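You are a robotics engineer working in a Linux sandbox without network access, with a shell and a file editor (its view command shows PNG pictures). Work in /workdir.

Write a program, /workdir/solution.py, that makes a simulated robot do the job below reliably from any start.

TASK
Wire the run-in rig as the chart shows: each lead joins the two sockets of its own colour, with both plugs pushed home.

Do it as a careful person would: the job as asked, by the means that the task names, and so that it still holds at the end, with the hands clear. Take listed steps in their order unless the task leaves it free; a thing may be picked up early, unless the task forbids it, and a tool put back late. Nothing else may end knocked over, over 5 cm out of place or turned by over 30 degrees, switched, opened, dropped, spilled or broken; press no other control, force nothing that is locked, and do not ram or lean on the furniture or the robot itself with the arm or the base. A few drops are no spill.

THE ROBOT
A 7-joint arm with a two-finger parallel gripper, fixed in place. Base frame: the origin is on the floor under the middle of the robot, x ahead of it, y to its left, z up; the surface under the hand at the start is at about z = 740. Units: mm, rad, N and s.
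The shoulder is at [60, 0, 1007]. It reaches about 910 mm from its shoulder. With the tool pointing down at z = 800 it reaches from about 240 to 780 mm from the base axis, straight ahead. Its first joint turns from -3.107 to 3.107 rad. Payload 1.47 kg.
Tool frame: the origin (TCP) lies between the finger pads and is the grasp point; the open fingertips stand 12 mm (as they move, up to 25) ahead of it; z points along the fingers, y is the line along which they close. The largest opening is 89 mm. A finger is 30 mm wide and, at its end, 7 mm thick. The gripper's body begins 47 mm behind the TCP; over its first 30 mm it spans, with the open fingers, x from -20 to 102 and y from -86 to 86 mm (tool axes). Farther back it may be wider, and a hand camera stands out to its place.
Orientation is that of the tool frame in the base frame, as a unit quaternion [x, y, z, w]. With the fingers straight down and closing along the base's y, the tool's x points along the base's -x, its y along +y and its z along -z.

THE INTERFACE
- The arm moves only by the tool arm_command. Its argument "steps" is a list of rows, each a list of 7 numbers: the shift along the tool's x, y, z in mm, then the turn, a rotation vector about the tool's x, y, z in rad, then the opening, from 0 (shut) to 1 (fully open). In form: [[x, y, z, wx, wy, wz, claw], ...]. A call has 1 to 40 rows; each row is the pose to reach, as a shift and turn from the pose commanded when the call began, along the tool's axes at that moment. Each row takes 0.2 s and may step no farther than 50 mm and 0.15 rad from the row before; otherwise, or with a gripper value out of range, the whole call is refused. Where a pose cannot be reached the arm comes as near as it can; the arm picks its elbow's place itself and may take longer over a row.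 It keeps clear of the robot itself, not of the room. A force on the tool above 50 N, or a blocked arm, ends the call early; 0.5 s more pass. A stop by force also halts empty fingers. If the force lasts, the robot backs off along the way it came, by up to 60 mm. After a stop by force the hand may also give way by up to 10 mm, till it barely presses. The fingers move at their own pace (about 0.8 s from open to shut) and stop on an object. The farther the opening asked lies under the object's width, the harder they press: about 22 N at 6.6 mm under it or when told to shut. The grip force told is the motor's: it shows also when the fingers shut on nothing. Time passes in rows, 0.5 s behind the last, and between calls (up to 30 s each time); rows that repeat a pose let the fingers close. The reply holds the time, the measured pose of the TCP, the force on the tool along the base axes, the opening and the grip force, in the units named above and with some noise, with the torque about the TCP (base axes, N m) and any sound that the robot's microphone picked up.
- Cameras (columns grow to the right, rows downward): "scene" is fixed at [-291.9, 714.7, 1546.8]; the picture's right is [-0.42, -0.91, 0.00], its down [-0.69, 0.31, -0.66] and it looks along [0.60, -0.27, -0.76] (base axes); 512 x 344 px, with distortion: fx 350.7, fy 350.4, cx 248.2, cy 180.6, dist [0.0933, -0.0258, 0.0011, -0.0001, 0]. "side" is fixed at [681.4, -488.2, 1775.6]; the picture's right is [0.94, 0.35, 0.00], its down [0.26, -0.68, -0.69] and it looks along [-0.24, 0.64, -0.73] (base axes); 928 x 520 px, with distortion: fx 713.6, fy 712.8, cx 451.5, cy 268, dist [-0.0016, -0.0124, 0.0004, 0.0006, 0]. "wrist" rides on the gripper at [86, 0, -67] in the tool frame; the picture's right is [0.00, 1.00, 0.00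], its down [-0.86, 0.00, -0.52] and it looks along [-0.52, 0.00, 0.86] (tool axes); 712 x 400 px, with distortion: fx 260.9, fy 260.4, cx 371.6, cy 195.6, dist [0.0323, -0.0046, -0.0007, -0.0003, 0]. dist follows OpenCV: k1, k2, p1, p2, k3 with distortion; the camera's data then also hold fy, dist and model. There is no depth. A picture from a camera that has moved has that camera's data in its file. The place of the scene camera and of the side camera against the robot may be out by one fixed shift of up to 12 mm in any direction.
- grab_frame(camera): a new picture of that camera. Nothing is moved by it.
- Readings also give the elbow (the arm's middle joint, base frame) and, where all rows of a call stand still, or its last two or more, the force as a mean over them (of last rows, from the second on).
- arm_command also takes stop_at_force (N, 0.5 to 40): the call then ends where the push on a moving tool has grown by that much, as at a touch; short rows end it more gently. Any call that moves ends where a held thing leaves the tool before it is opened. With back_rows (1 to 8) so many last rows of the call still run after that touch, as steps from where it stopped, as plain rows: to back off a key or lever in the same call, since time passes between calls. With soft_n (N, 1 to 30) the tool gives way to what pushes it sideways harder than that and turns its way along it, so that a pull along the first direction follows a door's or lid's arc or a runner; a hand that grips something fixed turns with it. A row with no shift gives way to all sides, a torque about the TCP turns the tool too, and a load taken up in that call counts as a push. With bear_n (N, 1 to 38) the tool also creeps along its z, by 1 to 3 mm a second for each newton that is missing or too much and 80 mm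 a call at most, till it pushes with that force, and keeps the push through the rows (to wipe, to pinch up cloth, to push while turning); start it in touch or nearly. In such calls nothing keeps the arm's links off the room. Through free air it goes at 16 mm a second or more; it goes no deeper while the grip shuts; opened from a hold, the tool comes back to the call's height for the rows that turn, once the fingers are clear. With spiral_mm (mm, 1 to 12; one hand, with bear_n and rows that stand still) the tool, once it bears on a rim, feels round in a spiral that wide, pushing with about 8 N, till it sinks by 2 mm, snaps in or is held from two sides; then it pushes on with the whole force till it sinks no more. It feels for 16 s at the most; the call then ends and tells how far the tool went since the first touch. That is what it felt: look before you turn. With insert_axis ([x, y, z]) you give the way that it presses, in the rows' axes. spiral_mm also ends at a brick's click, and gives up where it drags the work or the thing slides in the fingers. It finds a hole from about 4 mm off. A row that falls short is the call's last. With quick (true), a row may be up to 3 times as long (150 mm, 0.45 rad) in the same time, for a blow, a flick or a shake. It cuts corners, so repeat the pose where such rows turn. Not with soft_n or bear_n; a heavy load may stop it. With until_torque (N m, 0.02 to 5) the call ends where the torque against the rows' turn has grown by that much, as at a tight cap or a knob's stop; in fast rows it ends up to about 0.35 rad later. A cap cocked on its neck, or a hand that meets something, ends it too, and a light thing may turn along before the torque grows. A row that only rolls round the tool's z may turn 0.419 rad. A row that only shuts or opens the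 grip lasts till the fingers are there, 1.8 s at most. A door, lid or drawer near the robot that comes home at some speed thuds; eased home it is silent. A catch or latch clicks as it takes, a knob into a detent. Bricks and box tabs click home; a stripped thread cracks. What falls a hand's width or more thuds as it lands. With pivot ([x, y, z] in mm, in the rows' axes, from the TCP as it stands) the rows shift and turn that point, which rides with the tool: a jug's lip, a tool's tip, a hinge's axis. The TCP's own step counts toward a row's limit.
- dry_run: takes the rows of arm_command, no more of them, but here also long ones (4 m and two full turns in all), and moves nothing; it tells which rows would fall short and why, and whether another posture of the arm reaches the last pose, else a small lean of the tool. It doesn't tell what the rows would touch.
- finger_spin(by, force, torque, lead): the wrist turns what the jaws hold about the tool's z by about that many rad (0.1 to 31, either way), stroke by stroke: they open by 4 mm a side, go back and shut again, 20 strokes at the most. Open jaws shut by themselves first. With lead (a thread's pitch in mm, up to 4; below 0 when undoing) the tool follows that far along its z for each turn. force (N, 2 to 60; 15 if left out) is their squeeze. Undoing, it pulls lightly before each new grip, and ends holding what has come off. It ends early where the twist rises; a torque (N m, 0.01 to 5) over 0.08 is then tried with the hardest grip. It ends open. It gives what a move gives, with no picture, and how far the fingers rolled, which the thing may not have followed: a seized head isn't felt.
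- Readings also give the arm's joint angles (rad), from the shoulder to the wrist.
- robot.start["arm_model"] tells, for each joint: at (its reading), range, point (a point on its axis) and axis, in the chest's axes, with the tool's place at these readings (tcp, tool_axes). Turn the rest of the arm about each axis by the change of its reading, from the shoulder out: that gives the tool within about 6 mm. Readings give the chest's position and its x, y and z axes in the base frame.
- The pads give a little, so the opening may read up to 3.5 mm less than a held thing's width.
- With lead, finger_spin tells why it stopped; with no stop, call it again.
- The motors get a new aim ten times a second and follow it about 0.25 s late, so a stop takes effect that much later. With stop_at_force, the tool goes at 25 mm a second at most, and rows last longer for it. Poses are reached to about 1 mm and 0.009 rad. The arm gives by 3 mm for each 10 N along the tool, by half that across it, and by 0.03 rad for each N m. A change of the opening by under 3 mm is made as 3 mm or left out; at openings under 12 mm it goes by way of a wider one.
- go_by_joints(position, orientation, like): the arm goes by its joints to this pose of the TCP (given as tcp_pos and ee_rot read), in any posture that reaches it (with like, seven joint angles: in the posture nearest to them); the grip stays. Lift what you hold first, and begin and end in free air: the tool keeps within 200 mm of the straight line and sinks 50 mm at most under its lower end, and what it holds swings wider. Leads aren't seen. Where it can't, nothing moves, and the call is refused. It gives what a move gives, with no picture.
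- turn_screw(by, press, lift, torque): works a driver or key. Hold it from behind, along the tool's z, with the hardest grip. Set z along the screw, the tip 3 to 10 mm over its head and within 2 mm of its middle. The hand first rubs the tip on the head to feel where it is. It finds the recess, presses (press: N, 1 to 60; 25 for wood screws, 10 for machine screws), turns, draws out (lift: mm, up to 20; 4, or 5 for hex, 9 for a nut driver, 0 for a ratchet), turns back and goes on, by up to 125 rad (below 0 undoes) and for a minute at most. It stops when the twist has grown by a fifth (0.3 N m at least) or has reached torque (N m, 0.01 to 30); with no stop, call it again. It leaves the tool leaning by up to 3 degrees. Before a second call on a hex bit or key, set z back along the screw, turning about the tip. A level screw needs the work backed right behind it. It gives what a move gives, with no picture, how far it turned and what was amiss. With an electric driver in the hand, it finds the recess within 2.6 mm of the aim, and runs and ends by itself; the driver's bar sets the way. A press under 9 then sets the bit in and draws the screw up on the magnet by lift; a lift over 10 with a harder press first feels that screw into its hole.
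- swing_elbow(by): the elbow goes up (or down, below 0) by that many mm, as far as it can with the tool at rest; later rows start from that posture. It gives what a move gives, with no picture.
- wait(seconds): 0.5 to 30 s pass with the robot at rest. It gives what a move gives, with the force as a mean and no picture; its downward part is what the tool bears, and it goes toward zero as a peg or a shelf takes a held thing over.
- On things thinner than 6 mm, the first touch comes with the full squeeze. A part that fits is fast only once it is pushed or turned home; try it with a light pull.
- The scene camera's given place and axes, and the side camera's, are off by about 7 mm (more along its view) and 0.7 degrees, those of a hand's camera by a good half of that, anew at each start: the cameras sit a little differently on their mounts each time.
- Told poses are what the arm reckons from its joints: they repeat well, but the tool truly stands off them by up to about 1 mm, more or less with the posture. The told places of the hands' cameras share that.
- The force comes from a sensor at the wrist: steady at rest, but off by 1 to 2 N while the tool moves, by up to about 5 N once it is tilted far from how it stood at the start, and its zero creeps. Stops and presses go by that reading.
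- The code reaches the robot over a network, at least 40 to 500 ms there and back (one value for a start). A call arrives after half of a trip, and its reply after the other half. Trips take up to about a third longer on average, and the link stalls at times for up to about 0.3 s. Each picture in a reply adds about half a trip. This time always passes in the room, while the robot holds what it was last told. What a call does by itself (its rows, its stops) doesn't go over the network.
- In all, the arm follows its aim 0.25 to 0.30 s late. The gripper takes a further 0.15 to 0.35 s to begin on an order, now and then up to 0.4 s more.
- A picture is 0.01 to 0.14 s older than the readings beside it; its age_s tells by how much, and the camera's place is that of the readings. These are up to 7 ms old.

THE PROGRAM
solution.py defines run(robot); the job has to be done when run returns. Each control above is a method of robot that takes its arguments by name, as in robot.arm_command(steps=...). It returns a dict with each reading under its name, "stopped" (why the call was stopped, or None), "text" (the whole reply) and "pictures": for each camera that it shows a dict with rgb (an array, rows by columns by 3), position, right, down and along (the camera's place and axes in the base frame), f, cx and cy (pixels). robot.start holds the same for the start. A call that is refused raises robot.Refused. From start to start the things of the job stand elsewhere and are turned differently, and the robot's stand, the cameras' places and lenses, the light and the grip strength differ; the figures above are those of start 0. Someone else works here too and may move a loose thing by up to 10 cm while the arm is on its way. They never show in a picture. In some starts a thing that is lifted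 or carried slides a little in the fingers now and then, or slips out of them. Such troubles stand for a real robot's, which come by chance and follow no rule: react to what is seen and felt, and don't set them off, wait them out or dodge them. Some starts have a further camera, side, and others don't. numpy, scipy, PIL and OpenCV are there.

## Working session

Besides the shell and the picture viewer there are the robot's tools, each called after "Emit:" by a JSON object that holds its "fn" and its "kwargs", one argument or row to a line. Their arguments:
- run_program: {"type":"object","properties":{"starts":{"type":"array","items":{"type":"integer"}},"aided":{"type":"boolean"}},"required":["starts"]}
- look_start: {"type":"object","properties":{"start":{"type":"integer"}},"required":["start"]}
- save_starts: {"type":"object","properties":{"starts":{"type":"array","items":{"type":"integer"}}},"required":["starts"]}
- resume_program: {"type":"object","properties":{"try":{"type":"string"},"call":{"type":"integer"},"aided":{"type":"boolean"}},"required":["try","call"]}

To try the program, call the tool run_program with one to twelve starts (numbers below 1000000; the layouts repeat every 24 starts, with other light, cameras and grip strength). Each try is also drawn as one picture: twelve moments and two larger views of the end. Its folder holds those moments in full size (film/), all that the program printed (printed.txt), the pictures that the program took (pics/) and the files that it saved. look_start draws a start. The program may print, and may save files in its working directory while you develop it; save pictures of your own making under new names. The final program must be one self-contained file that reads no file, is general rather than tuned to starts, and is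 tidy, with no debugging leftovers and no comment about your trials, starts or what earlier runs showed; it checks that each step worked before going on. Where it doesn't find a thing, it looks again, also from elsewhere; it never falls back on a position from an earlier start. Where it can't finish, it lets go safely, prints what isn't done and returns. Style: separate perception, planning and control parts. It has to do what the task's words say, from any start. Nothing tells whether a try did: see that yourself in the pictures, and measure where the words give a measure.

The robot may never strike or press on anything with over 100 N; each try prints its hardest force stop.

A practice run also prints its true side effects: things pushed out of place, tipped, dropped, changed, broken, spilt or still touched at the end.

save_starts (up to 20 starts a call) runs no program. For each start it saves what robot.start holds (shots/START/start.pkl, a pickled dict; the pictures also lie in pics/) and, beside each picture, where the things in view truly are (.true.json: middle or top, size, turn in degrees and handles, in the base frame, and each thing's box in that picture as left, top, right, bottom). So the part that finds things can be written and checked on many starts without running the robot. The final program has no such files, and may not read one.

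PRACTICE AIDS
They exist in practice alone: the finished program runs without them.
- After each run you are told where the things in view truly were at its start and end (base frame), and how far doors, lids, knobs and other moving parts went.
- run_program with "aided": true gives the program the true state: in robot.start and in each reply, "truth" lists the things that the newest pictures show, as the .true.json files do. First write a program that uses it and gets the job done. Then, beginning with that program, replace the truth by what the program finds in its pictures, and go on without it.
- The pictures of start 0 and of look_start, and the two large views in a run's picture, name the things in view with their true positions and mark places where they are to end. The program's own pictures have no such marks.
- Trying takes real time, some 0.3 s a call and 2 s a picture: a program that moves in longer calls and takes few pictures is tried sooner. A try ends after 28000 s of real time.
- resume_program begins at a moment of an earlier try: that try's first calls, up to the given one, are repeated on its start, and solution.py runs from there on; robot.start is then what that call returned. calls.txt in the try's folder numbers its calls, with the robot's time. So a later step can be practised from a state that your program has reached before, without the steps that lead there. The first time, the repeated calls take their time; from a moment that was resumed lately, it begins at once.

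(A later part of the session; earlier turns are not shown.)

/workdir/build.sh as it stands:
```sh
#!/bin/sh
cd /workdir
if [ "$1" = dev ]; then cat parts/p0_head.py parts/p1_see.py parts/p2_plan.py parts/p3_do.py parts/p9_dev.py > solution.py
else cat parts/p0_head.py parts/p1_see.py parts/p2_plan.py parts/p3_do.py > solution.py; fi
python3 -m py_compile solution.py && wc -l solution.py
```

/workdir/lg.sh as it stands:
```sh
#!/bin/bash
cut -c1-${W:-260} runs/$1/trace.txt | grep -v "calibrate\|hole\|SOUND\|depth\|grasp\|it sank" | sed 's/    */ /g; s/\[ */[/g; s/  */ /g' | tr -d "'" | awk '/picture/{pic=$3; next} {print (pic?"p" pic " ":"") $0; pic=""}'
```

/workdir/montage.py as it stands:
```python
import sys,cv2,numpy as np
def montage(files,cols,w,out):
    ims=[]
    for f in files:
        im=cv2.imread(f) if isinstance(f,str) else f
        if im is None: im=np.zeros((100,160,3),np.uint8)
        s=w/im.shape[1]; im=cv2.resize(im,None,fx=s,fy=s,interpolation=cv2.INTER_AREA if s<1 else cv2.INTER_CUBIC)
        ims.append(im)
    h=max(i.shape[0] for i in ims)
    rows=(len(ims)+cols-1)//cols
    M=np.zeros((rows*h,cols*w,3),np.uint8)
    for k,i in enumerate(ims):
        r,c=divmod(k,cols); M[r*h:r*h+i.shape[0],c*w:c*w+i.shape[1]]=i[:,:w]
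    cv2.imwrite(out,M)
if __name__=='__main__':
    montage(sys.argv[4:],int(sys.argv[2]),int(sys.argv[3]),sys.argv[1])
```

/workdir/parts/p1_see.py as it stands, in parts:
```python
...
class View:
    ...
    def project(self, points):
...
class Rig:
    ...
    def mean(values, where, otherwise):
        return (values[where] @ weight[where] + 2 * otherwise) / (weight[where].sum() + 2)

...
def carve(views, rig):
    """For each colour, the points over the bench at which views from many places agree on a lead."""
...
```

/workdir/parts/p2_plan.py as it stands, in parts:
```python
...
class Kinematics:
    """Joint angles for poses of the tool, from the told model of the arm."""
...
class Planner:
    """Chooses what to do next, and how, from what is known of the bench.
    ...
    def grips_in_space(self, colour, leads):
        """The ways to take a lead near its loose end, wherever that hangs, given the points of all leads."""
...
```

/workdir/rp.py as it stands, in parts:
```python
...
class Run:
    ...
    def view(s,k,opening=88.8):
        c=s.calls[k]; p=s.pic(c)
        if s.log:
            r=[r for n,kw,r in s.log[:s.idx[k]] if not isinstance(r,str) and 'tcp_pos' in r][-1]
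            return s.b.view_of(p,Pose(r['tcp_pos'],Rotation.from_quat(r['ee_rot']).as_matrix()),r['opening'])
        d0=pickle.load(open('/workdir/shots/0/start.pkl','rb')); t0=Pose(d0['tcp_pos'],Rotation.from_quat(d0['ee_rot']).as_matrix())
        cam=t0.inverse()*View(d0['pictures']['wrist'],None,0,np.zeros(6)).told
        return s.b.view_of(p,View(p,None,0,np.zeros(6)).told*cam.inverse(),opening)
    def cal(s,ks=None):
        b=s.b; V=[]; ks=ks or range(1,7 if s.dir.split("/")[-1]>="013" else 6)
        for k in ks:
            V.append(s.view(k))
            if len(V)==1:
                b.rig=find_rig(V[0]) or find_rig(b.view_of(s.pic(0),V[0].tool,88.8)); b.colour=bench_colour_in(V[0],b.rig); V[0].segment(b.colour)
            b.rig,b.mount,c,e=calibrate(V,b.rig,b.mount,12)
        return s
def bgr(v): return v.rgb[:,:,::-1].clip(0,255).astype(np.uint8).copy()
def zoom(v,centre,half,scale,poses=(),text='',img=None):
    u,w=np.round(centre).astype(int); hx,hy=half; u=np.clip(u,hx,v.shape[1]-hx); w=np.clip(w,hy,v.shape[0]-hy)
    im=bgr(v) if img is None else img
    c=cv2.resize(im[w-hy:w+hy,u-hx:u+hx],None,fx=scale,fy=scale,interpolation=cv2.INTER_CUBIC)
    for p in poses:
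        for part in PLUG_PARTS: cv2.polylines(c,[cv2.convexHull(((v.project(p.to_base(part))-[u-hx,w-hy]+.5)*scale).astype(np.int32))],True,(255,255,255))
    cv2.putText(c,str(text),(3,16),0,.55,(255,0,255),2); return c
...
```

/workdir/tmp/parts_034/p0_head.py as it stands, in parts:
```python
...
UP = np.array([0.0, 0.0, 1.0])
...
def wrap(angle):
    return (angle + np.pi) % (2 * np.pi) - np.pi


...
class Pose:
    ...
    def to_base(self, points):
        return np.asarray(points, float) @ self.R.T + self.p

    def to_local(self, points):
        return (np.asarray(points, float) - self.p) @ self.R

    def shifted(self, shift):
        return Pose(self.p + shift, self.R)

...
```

View /workdir/tmp/m.png

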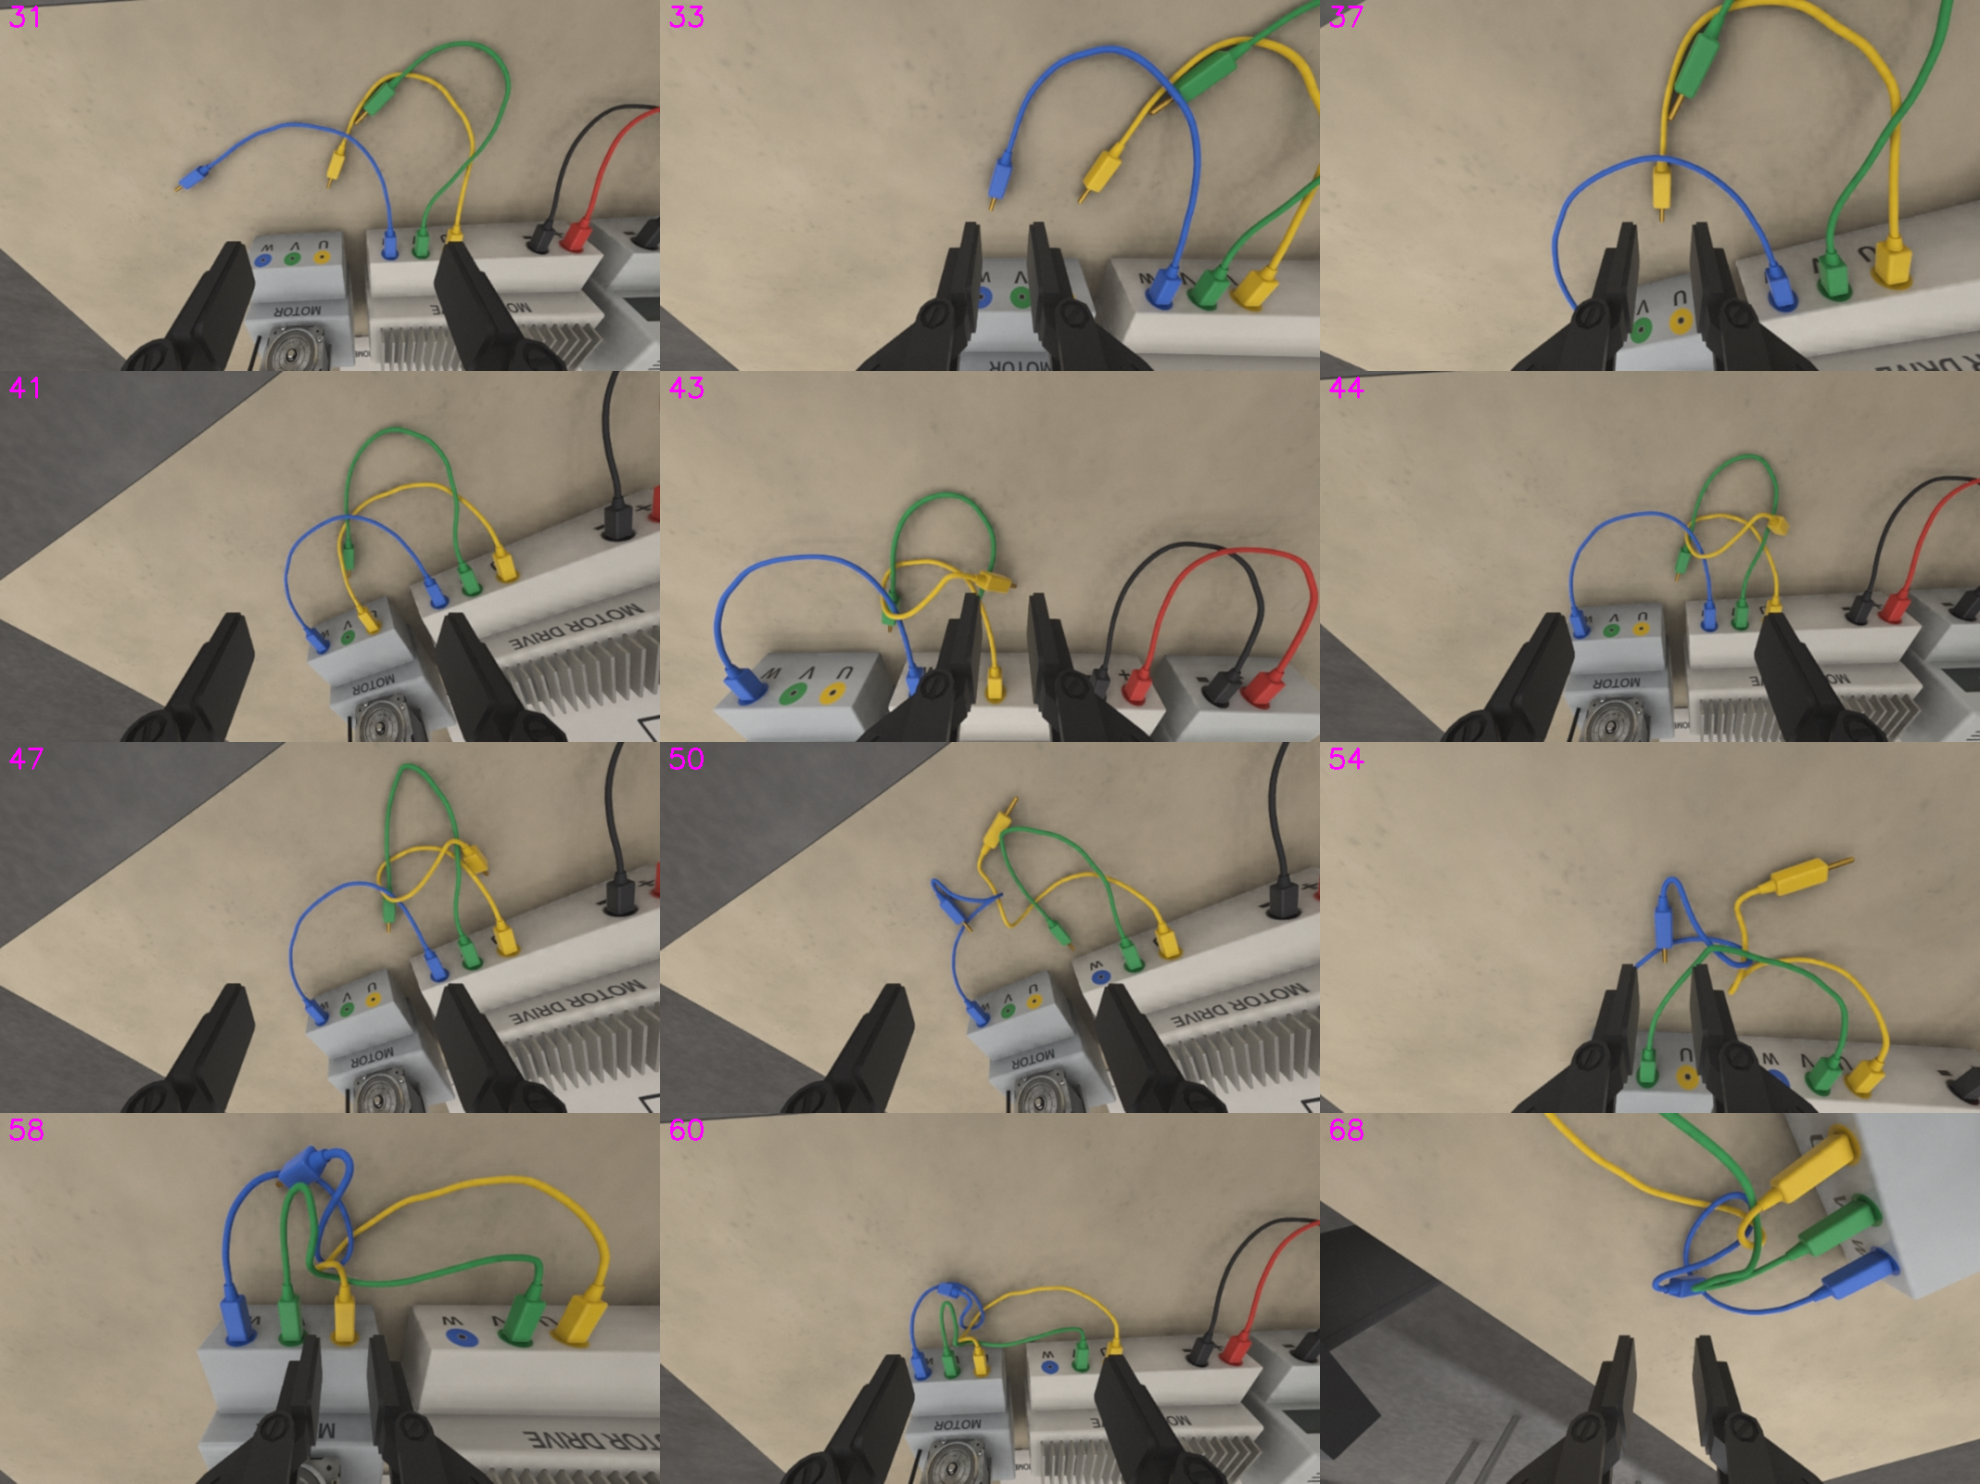

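```bash
cd /workdir && cat t_tug.py | head -40; grep -n "TUG\|picture" runs/038_start510/trace.txt | sed -n '56,125p' | cut -c1-60 | tr '\n' ';'
```

```text
import sys,time
from rp import *
r=Run(sys.argv[1]).cal(); ks=eval(sys.argv[2]); colour=sys.argv[3]; r.b.seated=set(eval(sys.argv[4]))
V=[r.view(k) for k in ks]; L=carve(V,r.b.rig); P=Planner(Kinematics(r.log[0][2]),r.b); rig=r.b.rig
t=time.time(); G=P.grips_in_space(colour,L); print(time.time()-t,len(G),{c:len(p) for c,p in L.items()})
for g in G[:8]: print(rig.frame.to_local(g.spot.p),round(np.degrees(wrap(g.spot.heading-rig.heading))),g.backwards,round(g.cost,1),round(g.crowding,1))
p=P.plan_pick(G,4,np.array(r.log[0][2]['joint angles'])); print(rig.frame.to_local(p.tool.p),p.cost,rig.frame.to_local(p.grip.centre))
for k in (30,31,32):
    for q in r.b.update(r.view(k)) if not r.b.__setattr__('seated',{0,1,2,5,6,7,8,9}) else 0: print(k,q.colour,q.covered_by({'black','yellow'}-{q.colour}),len(q.cord),[(g.part,round(g.cost,1)) for g in P.grips_for(q)[:3]])
278: 891.4    picture 56 call 376;283: 915.3    picture 57 call 386;289: 927.6    picture 58 call 393;294: 936.6    picture 59 call 397;297: 945.5    picture 60 call 401;300: 950.5    picture 61 call 405;304: 957.3    picture 62 call 409;308: 963.6    picture 63 call 413;312: 971.3    picture 64 call 417;316: 978.7    picture 65 call 421;322: 993.6    picture 66 call 428;326: 998.7    picture 67 call 432;331: 998.7 TUG blue {'red': 1634, 'black': 200, 'yellow': 20;334:1029.7    picture 68 call 447;337:1040.3    picture 69 call 451;341:1052.9    picture 70 call 457;345:1059.6    picture 71 call 461;349:1066.1    picture 72 call 465;353:1074.2    picture 73 call 469;357:1081.3    picture 74 call 473;363:1096.3    picture 75 call 480;367:1101.3    picture 76 call 484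;372:1101.3 TUG blue {'red': 1706, 'black': 171, 'yellow': 19;375:1128.9    picture 77 call 498;378:1137.5    picture 78 call 502;382:1150.0    picture 79 call 508;386:1157.1    picture 80 call 512;390:1163.8    picture 81 call 516;394:1172.1    picture 82 call 520;398:1179.2    picture 83 call 524;404:1194.2    picture 84 call 531;408:1199.3    picture 85 call 535;413:1199.3 TUG blue {'red': 1701, 'black': 265, 'yellow': 20;417:1229.0    picture 86 call 551;420:1239.5    picture 87 call 555;424:1252.1    picture 88 call 561;428:1258.7    picture 89 call 565;432:1265.0    picture 90 call 569;436:1273.0    picture 91 call 573;440:1280.3    picture 92 call 577;446:1295.6    picture 93 call 584;450:1300.6    picture 94 call 588;455:1300.6 TUG blue {'red': 1688, 'black': 152, 'yellow': 19;459:1331.5    picture 95 call 604;464:1343.4    picture 96 call 608;467:1352.9    picture 97 call 612;471:1365.4    picture 98 call 618;475:1372.2    picture 99 call 622;479:1378.4    picture 100 call 626;483:1386.5    picture 101 call 630;488:1396.4    picture 102 call 634;492:1406.9    picture 103 call 638;498:1421.8    picture 104 call 645;502:1427.1    picture 105 call 649;507:1427.1 TUG blue {'red': 1675, 'black': 171, 'yellow': 18;510:1456.7    picture 106 call 663;515:1468.0    picture 107 call 667;518:1477.5    picture 108 call 671;522:1490.1    picture 109 call 677;526:1497.0    picture 110 call 681;530:1503.3    picture 111 call 685;534:1511.5    picture 112 call 689;538:1518.9    picture 113 call 693;544:1533.9    picture 114 call 700;548:1539.0    picture 115 call 704;553:1539.0 TUG blue {'red': 1672, 'black': 147, 'yellow': 19;559:1585.2    picture 116 call 720;564:1601.2    picture 117 call 726;569:1626.1    picture 118 call 736;575:1638.0    picture 119 call 743;
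```

```bash
cd /workdir && cat > t_tug2.py <<'EOF'
import sys,time
from rp import *
import matplotlib
EOF
python3 t_tug2.py 2>&1 | tail -1; cat > t_tug2.py <<'EOF'
import sys,time
from rp import *
r=Run(sys.argv[1]).cal(); ks=list(eval(sys.argv[2])); colour=sys.argv[3]; r.b.seated=set(eval(sys.argv[4])); rig=r.b.rig
V=[r.view(k) for k in ks]; L=carve(V,rig); P=Planner(Kinematics(r.log[0][2]),r.b)
print([rig.frame.to_local(v.camera.p).round().tolist() for v in V])
G=P.grips_in_space(colour,L)
for g in G[:6]: print(rig.frame.to_local(g.spot.p),round(np.degrees(wrap(g.spot.heading-rig.heading))),g.backwards,round(g.cost,1),round(g.crowding,1))
C={'red':(0,0,255),'black':(0,0,0),'yellow':(0,200,255),'green':(0,160,0),'blue':(255,80,0)}
c0=rig.frame.to_local(G[0].centre); S=3
ims=[]
for a,b in ((1,0),(1,2),(0,2)):
    im=np.full((600,600,3),255,np.uint8)
    def px(p):
        o=np.array([c0[0],c0[1],60]); q=(p-o)*S
        return (int(300+q[a]),int(300-q[b]))
    for c in list(set(L)-{colour})+[colour]:
        for p in rig.frame.to_local(L[c]): cv2.circle(im,px(p),2,C[c],-1)
    for n,g in enumerate(G[:6:2]):
        s=g.spot.shifted(11*UP); e=rig.frame.to_local(s.to_base([[-15,0,0],[15,0,0]])); cv2.line(im,px(e[0]),px(e[1]),(255,0,255),2); cv2.putText(im,str(n),px(e[1]),0,.6,(255,0,255),2)
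    ims.append(im)
for v in V[:9]:
    im=bgr(v); s=G[0].spot.shifted(11*UP); e=v.project(s.to_base([[-15,0,0],[15,0,0]])).astype(int); cv2.line(im,tuple(e[0].tolist()),tuple(e[1].tolist()),(255,0,255),1)
    ims.append(zoom(v,e.mean(0),(100,100),3,img=im))
montage(ims,4,480,'/workdir/tmp/m.png')
EOF
python3 t_tug2.py 038_start510 "range(60,68)" blue "[0,1,2,3,4,5,7,8,9]"
```

```text
ModuleNotFoundError: No module named 'matplotlib'
[[-234.0, -121.0, 255.0], [-233.0, -244.0, 256.0], [-232.0, -17.0, 256.0], [-230.0, -368.0, 255.0], [-77.0, -26.0, 256.0], [-230.0, 106.0, 256.0], [-232.0, 247.0, 256.0], [-231.0, 369.0, 256.0]]
[-120.6 -188.6   44.6] -129 False 6.0 3.6
[-120.6 -188.6   44.6] 51 True 7.0 3.6
[ -48.5  -220.25   57.5 ] -159 False 9.9 0.7
[-112.67 -170.5    41.  ] -93 False 9.9 4.8
[ -97.   -169.92   39.33] -151 False 10.6 7.3
[ -95.97 -226.45   13.92] 121 False 10.6 5.4
```

View /workdir/tmp/m.png

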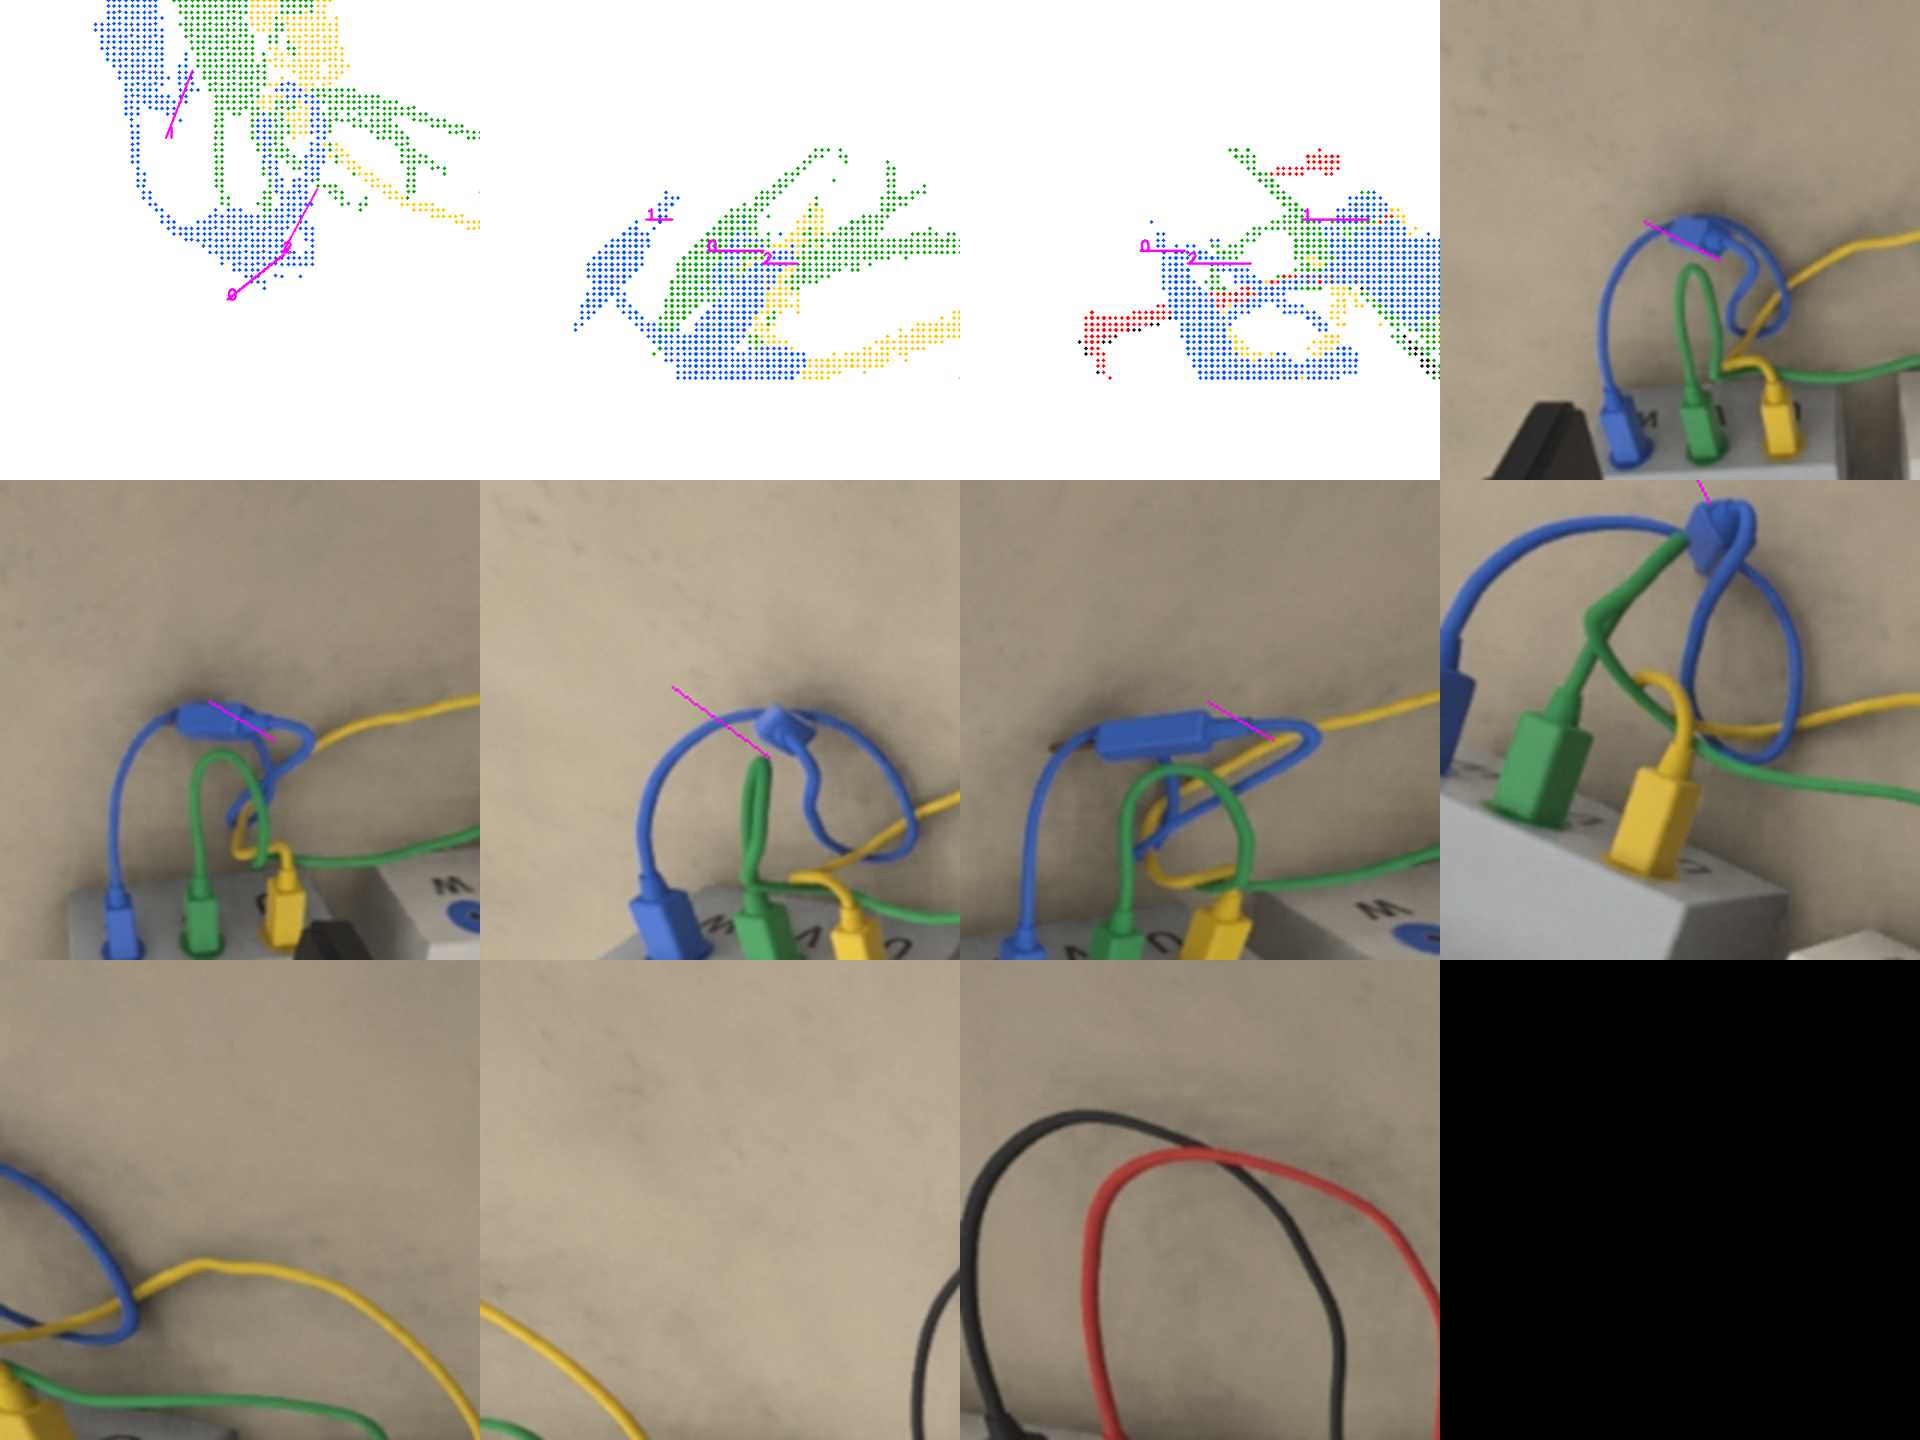

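```bash
cd /workdir && for s in 520 516 513; do echo == $s; W=150 ./lg.sh 038_start$s | grep -v "^p.* loose\|^ *[0-9.]* loose\|by joints\|search\| pin \| gap .* -\?0\.[0-4]" | head -75; done; grep -h ELBOW runs/038*/trace.txt; cat mkresume.py
```

```text
== 520
 53.2 MOVE (yellow, [-67. -24.1 6.9] h12, 0.99, 4) [gre>yel, red>bla, yel>gre]
 53.2 pick (body, set 8, 26.0, 1.5, lean 0, direct, , 0.0 0.0 0.5, [0. 2.6])
 99.2 pick (body, set 8, 26.0, 1.5, lean 0, direct, , 0.0 0.0 0.0, [0. 2.6])
 113.2 shut 12.8 True force 16.2
 135.4 gap 4 0.6
 151.5 shut 13.1 True force 16.4
p10  162.8 gap 4 0.6
 162.8 MOVE (red, [-167.3 173.8 7.4] h6, 0.98, 2) [gre>yel, red>bla, yel>gre]
 162.8 pick (body, set 8, 26.0, 5.3, lean 0, direct, , 1.0 1.0 1.1, [-0.4 3. ])
 174.9 pick (body, set 8, 26.0, 5.3, lean 0, direct, , 1.0 1.0 1.1, [-0.4 3. ])
 186.7 STOP call 70 stopped in row 1: the held thing left the tool; the commanded pose is now the measured one [0.5, -0.3, 0.6] 16.0
 189.6 shut 13.1 True force 16.4
 225.4 SPIRAL
 238.0 gap 2 6.0
p15  256.5 NO BODY
 256.5 gap 2 None
 256.5 NO BODY
 256.5 gap 2 None
 274.1 shut 8.8 False force 0.1
p16  278.9 NO BODY
 278.9 gap 2 None
p18  296.9 NO BODY
 296.9 gap 2 None
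 296.9 NO BODY
 296.9 gap 2 None
 306.8 ELBOW [2.615, 0.284, -1.639, 2.15, 0.332, 1.037, 2.548] [2.649, 0.176, -1.641, 2.159, 0.208, 1.005, 2.644]
 306.8 MOVE (red, [-26.9 138.1 6.6] h13, 0.98, 0) [gre>yel, red>bla, yel>gre]
 306.8 pick (body, set 8, 26.0, 5.3, lean 0, direct, , 1.0 1.0 1.7, [0. 2.9])
 321.0 pick (body, set 8, 26.0, 5.3, lean 0, direct, , 1.0 1.0 1.2, [0. 2.9])
 334.5 shut 13.1 True force 25.9
 364.3 gap 0 5.2
p24  383.2 gap 0 5.1
 383.2 gap 0 4.9
 402.6 shut 13.1 True force 16.4
p25  410.9 gap 0 0.7
 420.0 MOVE (black, [-97.2 121.9 6.6] h-29, 0.99, 1) [gre>yel, yel>gre]
 420.0 pick (body, set 8, 26.0, 1.5, lean 0, direct, , 0.0 0.0 0.5, [0. -2.7])
 437.8 pick (cord, set 50, 26.0, 0.8, lean 0, STAGE, , 0.0 6.0 6.5, [0. -1.8])
 450.3 pick (body, set 8, 21.0, 1.5, lean 0, direct, , 0.0 0.4 2.4, [0. -1.9])
 463.4 pick (body, set 8, 21.0, 1.5, lean 0, direct, , 2.3 2.7 2.7, [0. -1.9])
 478.0 shut 17.3 True force 18.6
 508.4 gap 1 5.6
p33  526.6 gap 1 5.8
 526.6 gap 1 5.5
 545.4 shut 13.1 True force 26.2
p34  553.5 gap 1 2.2
p36  571.4 gap 1 2.5
 571.4 gap 1 1.8
 591.1 shut 13.1 True force 26.0
p37  603.1 gap 1 1.8
p39  620.8 gap 1 2.1
 620.8 gap 1 1.4
 640.3 shut 13.1 True force 15.9
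 646.2 set down [-100. 160. 6.5] h0
 661.7 UNPLUGGED 1 True
 661.7 MOVE (black, [-99.4 158.7 6.5] h-5, 0.99, 3) [gre>yel, yel>gre]
 661.7 pick (body, set 8, 26.0, 1.5, lean 0, direct, , 0.0 0.0 0.1, [0. -3.])
 668.4 pick (body, set 8, 26.0, 1.5, lean 0, direct, , 0.0 0.0 0.1, [0. -3.])
 682.4 shut 12.8 True force 16.0
 706.5 gap 3 0.5
 706.5 MOVE (black, [-27. 164.6 6.6] h-30, 0.96, 1) [gre>yel, yel>gre]
 706.5 pick (body, set 8, 26.0, 1.5, lean 12, direct, , 0.0 1.0 1.1, [-0.2 -2.4])
 719.5 pick (body, set 8, 26.0, 1.5, lean 6, direct, , 0.2 0.7 0.7, [-0.1 -2.6])
 733.1 shut 12.8 True force 16.4
 760.7 MOVE (red, [-171.9 309.2 7. ] h52, 0.98, 2) [gre>yel, yel>gre]
 760.7 pick (body, set 8, 26.0, 1.5, lean 0, direct, , 0.0 0.0 0.6, [0. 2.6])
 779.5 pick (body, set 8, 26.0, 1.5, lean 0, direct, , 0.0 0.0 0.0, [0. 2.6])
 793.8 shut 12.8 True force 16.5
 819.7 SPIRAL
 828.2 MOVE (green, [-150.5 -94.4 6.9] h33, 0.99, 5) [gre>yel, yel>gre]
 828.2 pick (body, set 8, 26.0, 1.5, lean 0, direct, , 1.5 1.5 1.5, [0. 2.1])
 839.5 pick (body, set 8, 26.0, 5.3, lean 0, direct, , 4.0 4.0 4.0, [0. 2.1])
 853.9 shut 12.8 True force 16.6
 877.5 MOVE (green, [-80.3 -197.5 7. ] h-22, 0.98, 8) []
 877.5 pick (body, set 8, 26.0, 1.5, lean 0, direct, , 0.7 0.7 0.7, [0. 2.9])
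== 516
 43.7 MOVE (green, [-100.6 -105.8 6.8] h-3, 0.98, 8) [bla>yel, gre>yel]
 43.7 pick (body, set 8, 26.0, 1.5, lean 0, direct, , 0.0 0.0 0.5, [0. 2.9])
 89.5 pick (body, set 8, 26.0, 1.5, lean 0, direct, , 0.0 0.0 0.0, [0. 2.9])
 103.5 shut 12.9 True force 28.4
 126.6 SPIRAL
 147.0 MOVE (green, [-91.1 3.5 6.5] h45, 0.97, 5) [bla>yel, gre>yel]
 147.0 pick (body, set 8, 21.0, 1.5, lean 0, direct, , 0.0 0.4 0.4, [0. 2.3])
 157.2 pick (body, set 8, 26.0, 1.5, lean 0, direct, , 0.0 0.0 0.0, [0. 2.3])
 170.8 shut 12.9 True force 27.9
 191.6 SPIRAL
 199.9 MOVE (red, [-126.8 185. 7.3] h11, 0.98, 2) [bla>yel]
 199.9 pick (body, set 8, 26.0, 1.5, lean 0, direct, , 0.0 0.0 0.3, [-0.5 3. ])
 212.7 pick (body, set 8, 26.0, 1.5, lean 0, direct, , 0.0 0.0 0.3, [-0.5 3. ])
 226.5 shut 12.9 True force 28.3
 248.9 SPIRAL
 268.1 MOVE (blue, [-49. -319.2 7.6] h26, 0.98, 6) [bla>red, bla>yel, red>bla]
 268.1 pick (body, set 8, 26.0, 1.5, lean 0, direct, , 0.0 0.0 0.0, [0. 2.1])
 282.1 pick (body, set 8, 26.0, 1.5, lean 0, direct, , 0.0 0.0 0.0, [0. 2.])
 296.0 shut 13.3 True force 28.2
 325.2 SPIRAL
 345.9 MOVE (blue, [-72.1 -306.7 6.6] h-52, 0.93, 9) [bla>red, bla>yel, red>bla]
 345.9 pick (body, set 8, 26.0, 1.5, lean 0, direct, , 0.0 0.0 0.4, [-0.9 3. ])
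 356.1 pick (body, set 8, 26.0, 1.5, lean 0, direct, , 0.0 0.0 0.4, [-0.8 3. ])
 370.1 shut 12.9 True force 27.7
 389.8 SPIRAL
 397.8 MOVE (black, [-151.9 237.9 6.4] h28, 0.98, 1) [bla>red, bla>yel, red>bla]
 397.8 pick (body, set 8, 26.0, 1.5, lean 0, direct, , 0.0 0.0 0.4, [-0.2 3. ])
 410.2 pick (body, set 8, 26.0, 1.5, lean 0, direct, , 0.0 0.0 0.4, [-0.2 3. ])
 426.4 shut 12.9 True force 27.8
 449.4 SPIRAL
 470.2 ELBOW [2.62, 0.276, -1.707, 2.171, 0.316, 1.038, 2.567] [2.684, 0.192, -1.747, 2.176, 0.218, 1.016, 2.644]
 488.5 MOVE (red, [-142.9 300.6 6.7] h56, 0.98, 0) [bla>red, bla>yel, red>bla, red>yel]
 488.5 pick (body, set 8, 26.0, 1.5, lean 0, direct, , 0.0 0.0 0.5, [1. -3.])
 499.7 pick (body, set 8, 26.0, 1.5, lean 0, direct, , 0.0 0.0 0.5, [1. -3.])
 513.5 shut 12.9 True force 27.1
 537.2 MOVE (yellow, [-83.2 -40.4 6.4] h-30, 0.98, 7) [bla>yel]
 537.2 pick (body, set 15, 26.0, 1.5, lean 0, direct, , 1.3 2.2 2.7, [0. -2.8])
 549.6 IN THE WAY yellow [-85.7 -41.6 6.7] h-30 5
 549.6 IN THE WAY yellow [-85.7 -41.6 6.7] h-30 5
 572.0 shut 13.3 True force 28.1
 577.9 set down [-200. -160. 6.5] h0
 599.4 UNPLUGGED 5 True
 620.5 MOVE (yellow, [-85.8 -43.6 6.6] h-29, 0.97, 7) [bla>yel, gre>yel]
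 620.5 pick (body, set 8, 26.0, 1.5, lean 0, direct, , 0.0 0.0 0.4, [-0.9 3. ])
 630.4 pick (body, set 8, 26.0, 1.5, lean 0, direct, , 0.0 0.0 0.4, [-0.9 3. ])
 644.4 shut 12.9 True force 27.6
 668.5 SPIRAL
 676.5 MOVE (yellow, [-36.9 39.6 6.7] h41, 0.98, 4) [bla>yel]
 676.5 pick (body, set 8, 26.0, 1.5, lean 6, direct, , 0.0 0.5 0.5, [0.1 2.3])
 687.6 pick (body, set 8, 26.0, 1.5, lean 6, direct, , 0.0 0.5 0.5, [0.1 2.3])
 701.5 shut 12.9 True force 27.9
 723.9 SPIRAL
 731.8 MOVE (green, [-197.3 -157.2 6.7] h27, 0.98, 5) []
 731.8 pick (body, set 8, 26.0, 1.5, lean 0, direct, , 0.0 0.0 0.0, [0. 2.2])
 742.7 pick (body, set 8, 26.0, 1.5, lean 0, direct, , 0.0 0.0 0.0, [0. 2.2])
 756.2 shut 12.9 True force 27.8
 780.3 SPIRAL
 788.5 gap 5 -0.5
 788.5 MOVE (black, [-100.4 117.5 6.7] h-10, 0.95, 3) []
 788.5 pick (body, set 8, 26.0, 5.3, lean 0, direct, , 4.0 4.0 4.5, [0. -2.8])
 806.6 IN THE WAY black [-99.5 119.7 7. ] h-12 2
 806.6 IN THE WAY black [-99.5 119.7 7. ] h-12 2
 827.4 shut 13.3 True force 28.0
 833.2 set down [-100. 300. 6.5] h0
 854.2 UNPLUGGED 2 True
 864.2 MOVE (black, [-98.2 116.9 6.5] h-25, 0.93, 3) [red>bla]
 864.2 pick (body, set 8, 26.0, 1.5, lean 0, direct, , 0.0 0.0 0.0, [0. -2.6])
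 871.6 pick (body, set 8, 26.0, 1.5, lean 0, direct, , 0.0 0.0 0.0, [0. -2.5])
 884.9 shut 12.9 True force 27.8
 906.5 SPIRAL
 914.5 MOVE (red, [-85.7 290.7 6.7] h48, 0.98, 2) []
 914.5 pick (body, set 8, 26.0, 5.3, lean 0, direct, , 1.8 1.8 2.2, [0.9 -3. ])
 926.2 pick (body, set 8, 26.0, 1.5, lean 0, direct, , 0.0 0.0 0.5, [1. -3.])
 940.4 shut 12.9 True force 28.0
 967.2 SPIRAL
== 513
 41.5 MOVE (black, [-90.6 160.6 6.6] h5, 0.99, 1) [bla>yel, gre>yel]
 41.5 pick (body, set 8, 26.0, 1.5, lean 0, direct, , 0.0 0.0 0.0, [0. -2.8])
 78.8 pick (body, set 8, 26.0, 1.5, lean 0, direct, , 0.0 0.0 0.0, [0. -2.8])
 92.0 shut 12.9 True force 27.7
 113.1 MOVE (black, [-78. 43.4 6.6] h-26, 0.93, 3) [bla>yel, gre>yel]
 113.1 pick (body, set 8, 26.0, 1.5, lean 0, direct, , 0.0 0.0 0.0, [0. -2.5])
 123.9 pick (body, set 8, 26.0, 1.5, lean 0, direct, , 0.0 0.0 0.0, [0. -2.5])
 139.7 shut 12.9 True force 27.6
 160.4 MOVE (red, [-27.4 320.4 6.7] h34, 0.98, 2) [gre>yel]
 160.4 pick (body, set 8, 26.0, 1.5, lean 12, direct, , 0.0 1.0 1.1, [0.2 -3. ])
 172.2 pick (body, set 8, 26.0, 1.5, lean 12, direct, , 0.0 1.0 1.1, [0.2 -3. ])
 185.1 shut 12.9 True force 28.1
 223.4 MOVE (red, [-102.2 359.4 6.6] h64, 0.99, 0) [gre>yel]
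 223.4 pick (body, set 15, 26.0, 1.5, lean 0, direct, , 0.0 0.9 1.5, [1.1 -3. ])
 232.2 pick (body, set 22, 26.0, 1.5, lean 0, direct, , 0.0 2.5 3.1, [1.1 -3. ])
 244.7 shut 12.9 True force 28.0
 267.5 MOVE (green, [-141. -59.8 7.1] h-0, 0.98, 5) [gre>yel]
 267.5 pick (body, set 8, 26.0, 5.3, lean 0, direct, , 2.5 2.5 2.6, [0.4 -3. ])
 277.4 pick (body, set 8, 26.0, 5.3, lean 0, direct, , 1.0 1.0 1.1, [0.3 -3. ])
 290.9 shut 12.9 True force 27.6
 324.6 ELBOW [-0.836, 0.873, 1.765, 2.136, -0.88, 1.349, -2.358] [-1.178, 0.178, 1.852, 2.201, -0.204, 1.0, -2.861]
 324.6 MOVE (yellow, [-30.8 -159.9 6.6] h16, 0.98, 7) [gre>yel]
 324.6 pick (body, set 8, 26.0, 1.5, lean 0, direct, , 0.0 0.0 0.5, [0. 2.7])
 341.7 pick (body, set 8, 26.0, 5.3, lean 0, direct, , 2.0 2.0 2.0, [0. 2.7])
 354.8 shut 12.9 True force 28.0
 375.8 MOVE (green, [-136. -174.3 6.8] h5, 0.78, 8) []
 375.8 pick (body, set 8, 26.0, 5.3, lean 0, direct, , 2.6 2.6 2.6, [0. 2.8])
 386.4 pick (body, set 8, 21.0, 1.5, lean 0, direct, , 0.3 0.7 2.0, [-1.3 3. ])
 398.7 pick (body, set 8, 26.0, 1.5, lean 0, direct, , 0.0 0.0 0.8, [-1.3 3. ])
 413.8 shut 12.9 True force 27.5
 436.8 gap 8 0.6
 450.8 shut 13.2 True force 28.0
 461.1 MOVE (blue, [-6.5 -279.7 7. ] h16, 0.87, 9) []
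 461.1 pick (body, set 8, 26.0, 5.3, lean 6, direct, , 2.5 3.0 3.5, [0.1 2.4])
 473.6 pick (body, set 8, 26.0, 5.3, lean 6, direct, , 2.1 2.6 2.6, [0.1 2.4])
 486.8 shut 12.9 True force 28.2
 509.5 MOVE (blue, [18.4 -386.4 6.6] h-9, 0.99, 6) []
 509.5 pick (body, set 8, 26.0, 5.3, lean 0, direct, , 2.2 2.2 2.2, [0. 2.8])
 520.3 pick (body, set 8, 26.0, 1.5, lean 0, direct, , 0.0 0.0 0.0, [0. 2.8])
 533.9 shut 12.9 True force 27.9
 568.3 MOVE (yellow, [-63.9 -48.5 7.2] h11, 0.98, 4) []
 568.3 pick (cord, set 50, 26.0, 0.8, lean 0, STAGE, , 13.7 19.7 19.7, [0. 2.9])
 578.1 IN THE WAY yellow [-63.2 -48.9 6.7] h11 5
 578.1 IN THE WAY yellow [-63.2 -48.9 6.7] h11 5
 598.8 shut 12.9 True force 28.6
 604.4 set down [-200. -160. 6.5] h-30
 620.1 STOP call 259 force [-0.2, 0.0, 1.6] 12.9
 626.1 UNPLUGGED 5 True
 639.5 MOVE (yellow, [-63.9 -48.4 6.6] h12, 0.98, 4) [gre>yel]
 639.5 pick (body, set 8, 26.0, 1.5, lean 0, direct, , 5.8 5.8 5.9, [0. 3.])
 646.2 pick (body, set 8, 26.0, 1.5, lean 0, direct, , 5.8 5.8 5.9, [0. 3.])
 659.5 shut 12.9 True force 28.2
 680.5 MOVE (green, [-194.6 -143. 6.9] h-97, 0.89, 5) []
 680.5 pick (body, set 8, 26.0, 5.3, lean 0, direct, , 3.7 3.7 4.3, [0. -1.6])
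 696.4 pick (body, set 8, 26.0, 5.3, lean 0, direct, , 1.4 1.4 1.4, [0. -1.6])
 709.3 shut 12.9 True force 27.4
p45  721.5 NO PIN
 724.2 set down [-80. -60. 6.5] h-65
 735.8 STOP call 308 force [0.4, 0.3, 1.8] 13.2
 741.7 MOVE (green, [-78.1 -62.3 6.8] h-35, 0.99, 5) []
 741.7 pick (body, set 8, 26.0, 1.5, lean 0, direct, , 1.8 1.8 1.8, [0. -2.5])
 751.0 pick (body, set 8, 26.0, 1.5, lean 0, direct, , 1.8 1.8 1.9, [0. -2.5])
 764.7 shut 12.9 True force 27.5
 784.7 MOVE None []
 326.1    ELBOW [2.077, 1.651, -1.801, 2.213, 1.496, 1.803, 2.332] [2.077, 1.649, -1.801, 2.213, 1.496, 1.801, 2.332]
 324.6    ELBOW [-0.836, 0.873, 1.765, 2.136, -0.88, 1.349, -2.358] [-1.178, 0.178, 1.852, 2.201, -0.204, 1.0, -2.861]
  16.4    ELBOW [2.66, -0.192, -1.791, 2.318, -0.26, 0.798, -2.349] [2.658, -0.192, -1.789, 2.32, -0.26, 0.798, -2.349]
 134.4    ELBOW [2.571, 0.452, -1.611, 2.447, 0.635, 0.826, 2.88] [2.601, 0.309, -1.632, 2.463, 0.459, 0.754, 3.009]
 186.5    ELBOW [2.806, 0.543, -2.025, 2.354, 0.543, 1.108, 2.541] [3.0, 0.396, -2.173, 2.368, 0.375, 1.038, 2.676]
 470.2    ELBOW [2.62, 0.276, -1.707, 2.171, 0.316, 1.038, 2.567] [2.684, 0.192, -1.747, 2.176, 0.218, 1.016, 2.644]
 306.8    ELBOW [2.615, 0.284, -1.639, 2.15, 0.332, 1.037, 2.548] [2.649, 0.176, -1.641, 2.159, 0.208, 1.005, 2.644]
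"""Appends to the dev build the state needed to go on from a moment of an earlier run: name, seated sockets."""
import sys,subprocess
from rp import *
r=Run(sys.argv[1]).cal(); st=r.log[0][2]
subprocess.run(['./build.sh','dev'])
keep={k:st[k] for k in ('arm_model','chest position','chest axes')}
open('solution.py','a').write(f'''
def run(robot):
    rec = Recorder.__new__(Recorder); rec.r, rec.Refused, rec.n = robot, robot.Refused, 0
    rec.start = dict({keep!r}, **robot.start); rec.start['pictures'] = robot.grab_frame(camera='wrist')['pictures']
    _LOG.append(('start', None, dict(rec.start, pictures=None)))
    try:
        w = _W[0] = Wiring(rec); b = w.bench
        b.rig, b.mount, b.colour = Rig({r.b.rig.holes.tolist()}), np.array({r.b.mount.tolist()}), np.array({r.b.colour.tolist()}, np.float32)
        b.seated = set({sys.argv[2]}); w.home = set(b.seated)
        w.find_rig = w.survey = lambda: True
        print(w.do())
    except Exception:
        print(traceback.format_exc())
    finally:
        pickle.dump(_LOG, open('log.pkl', 'wb'))
''')
```

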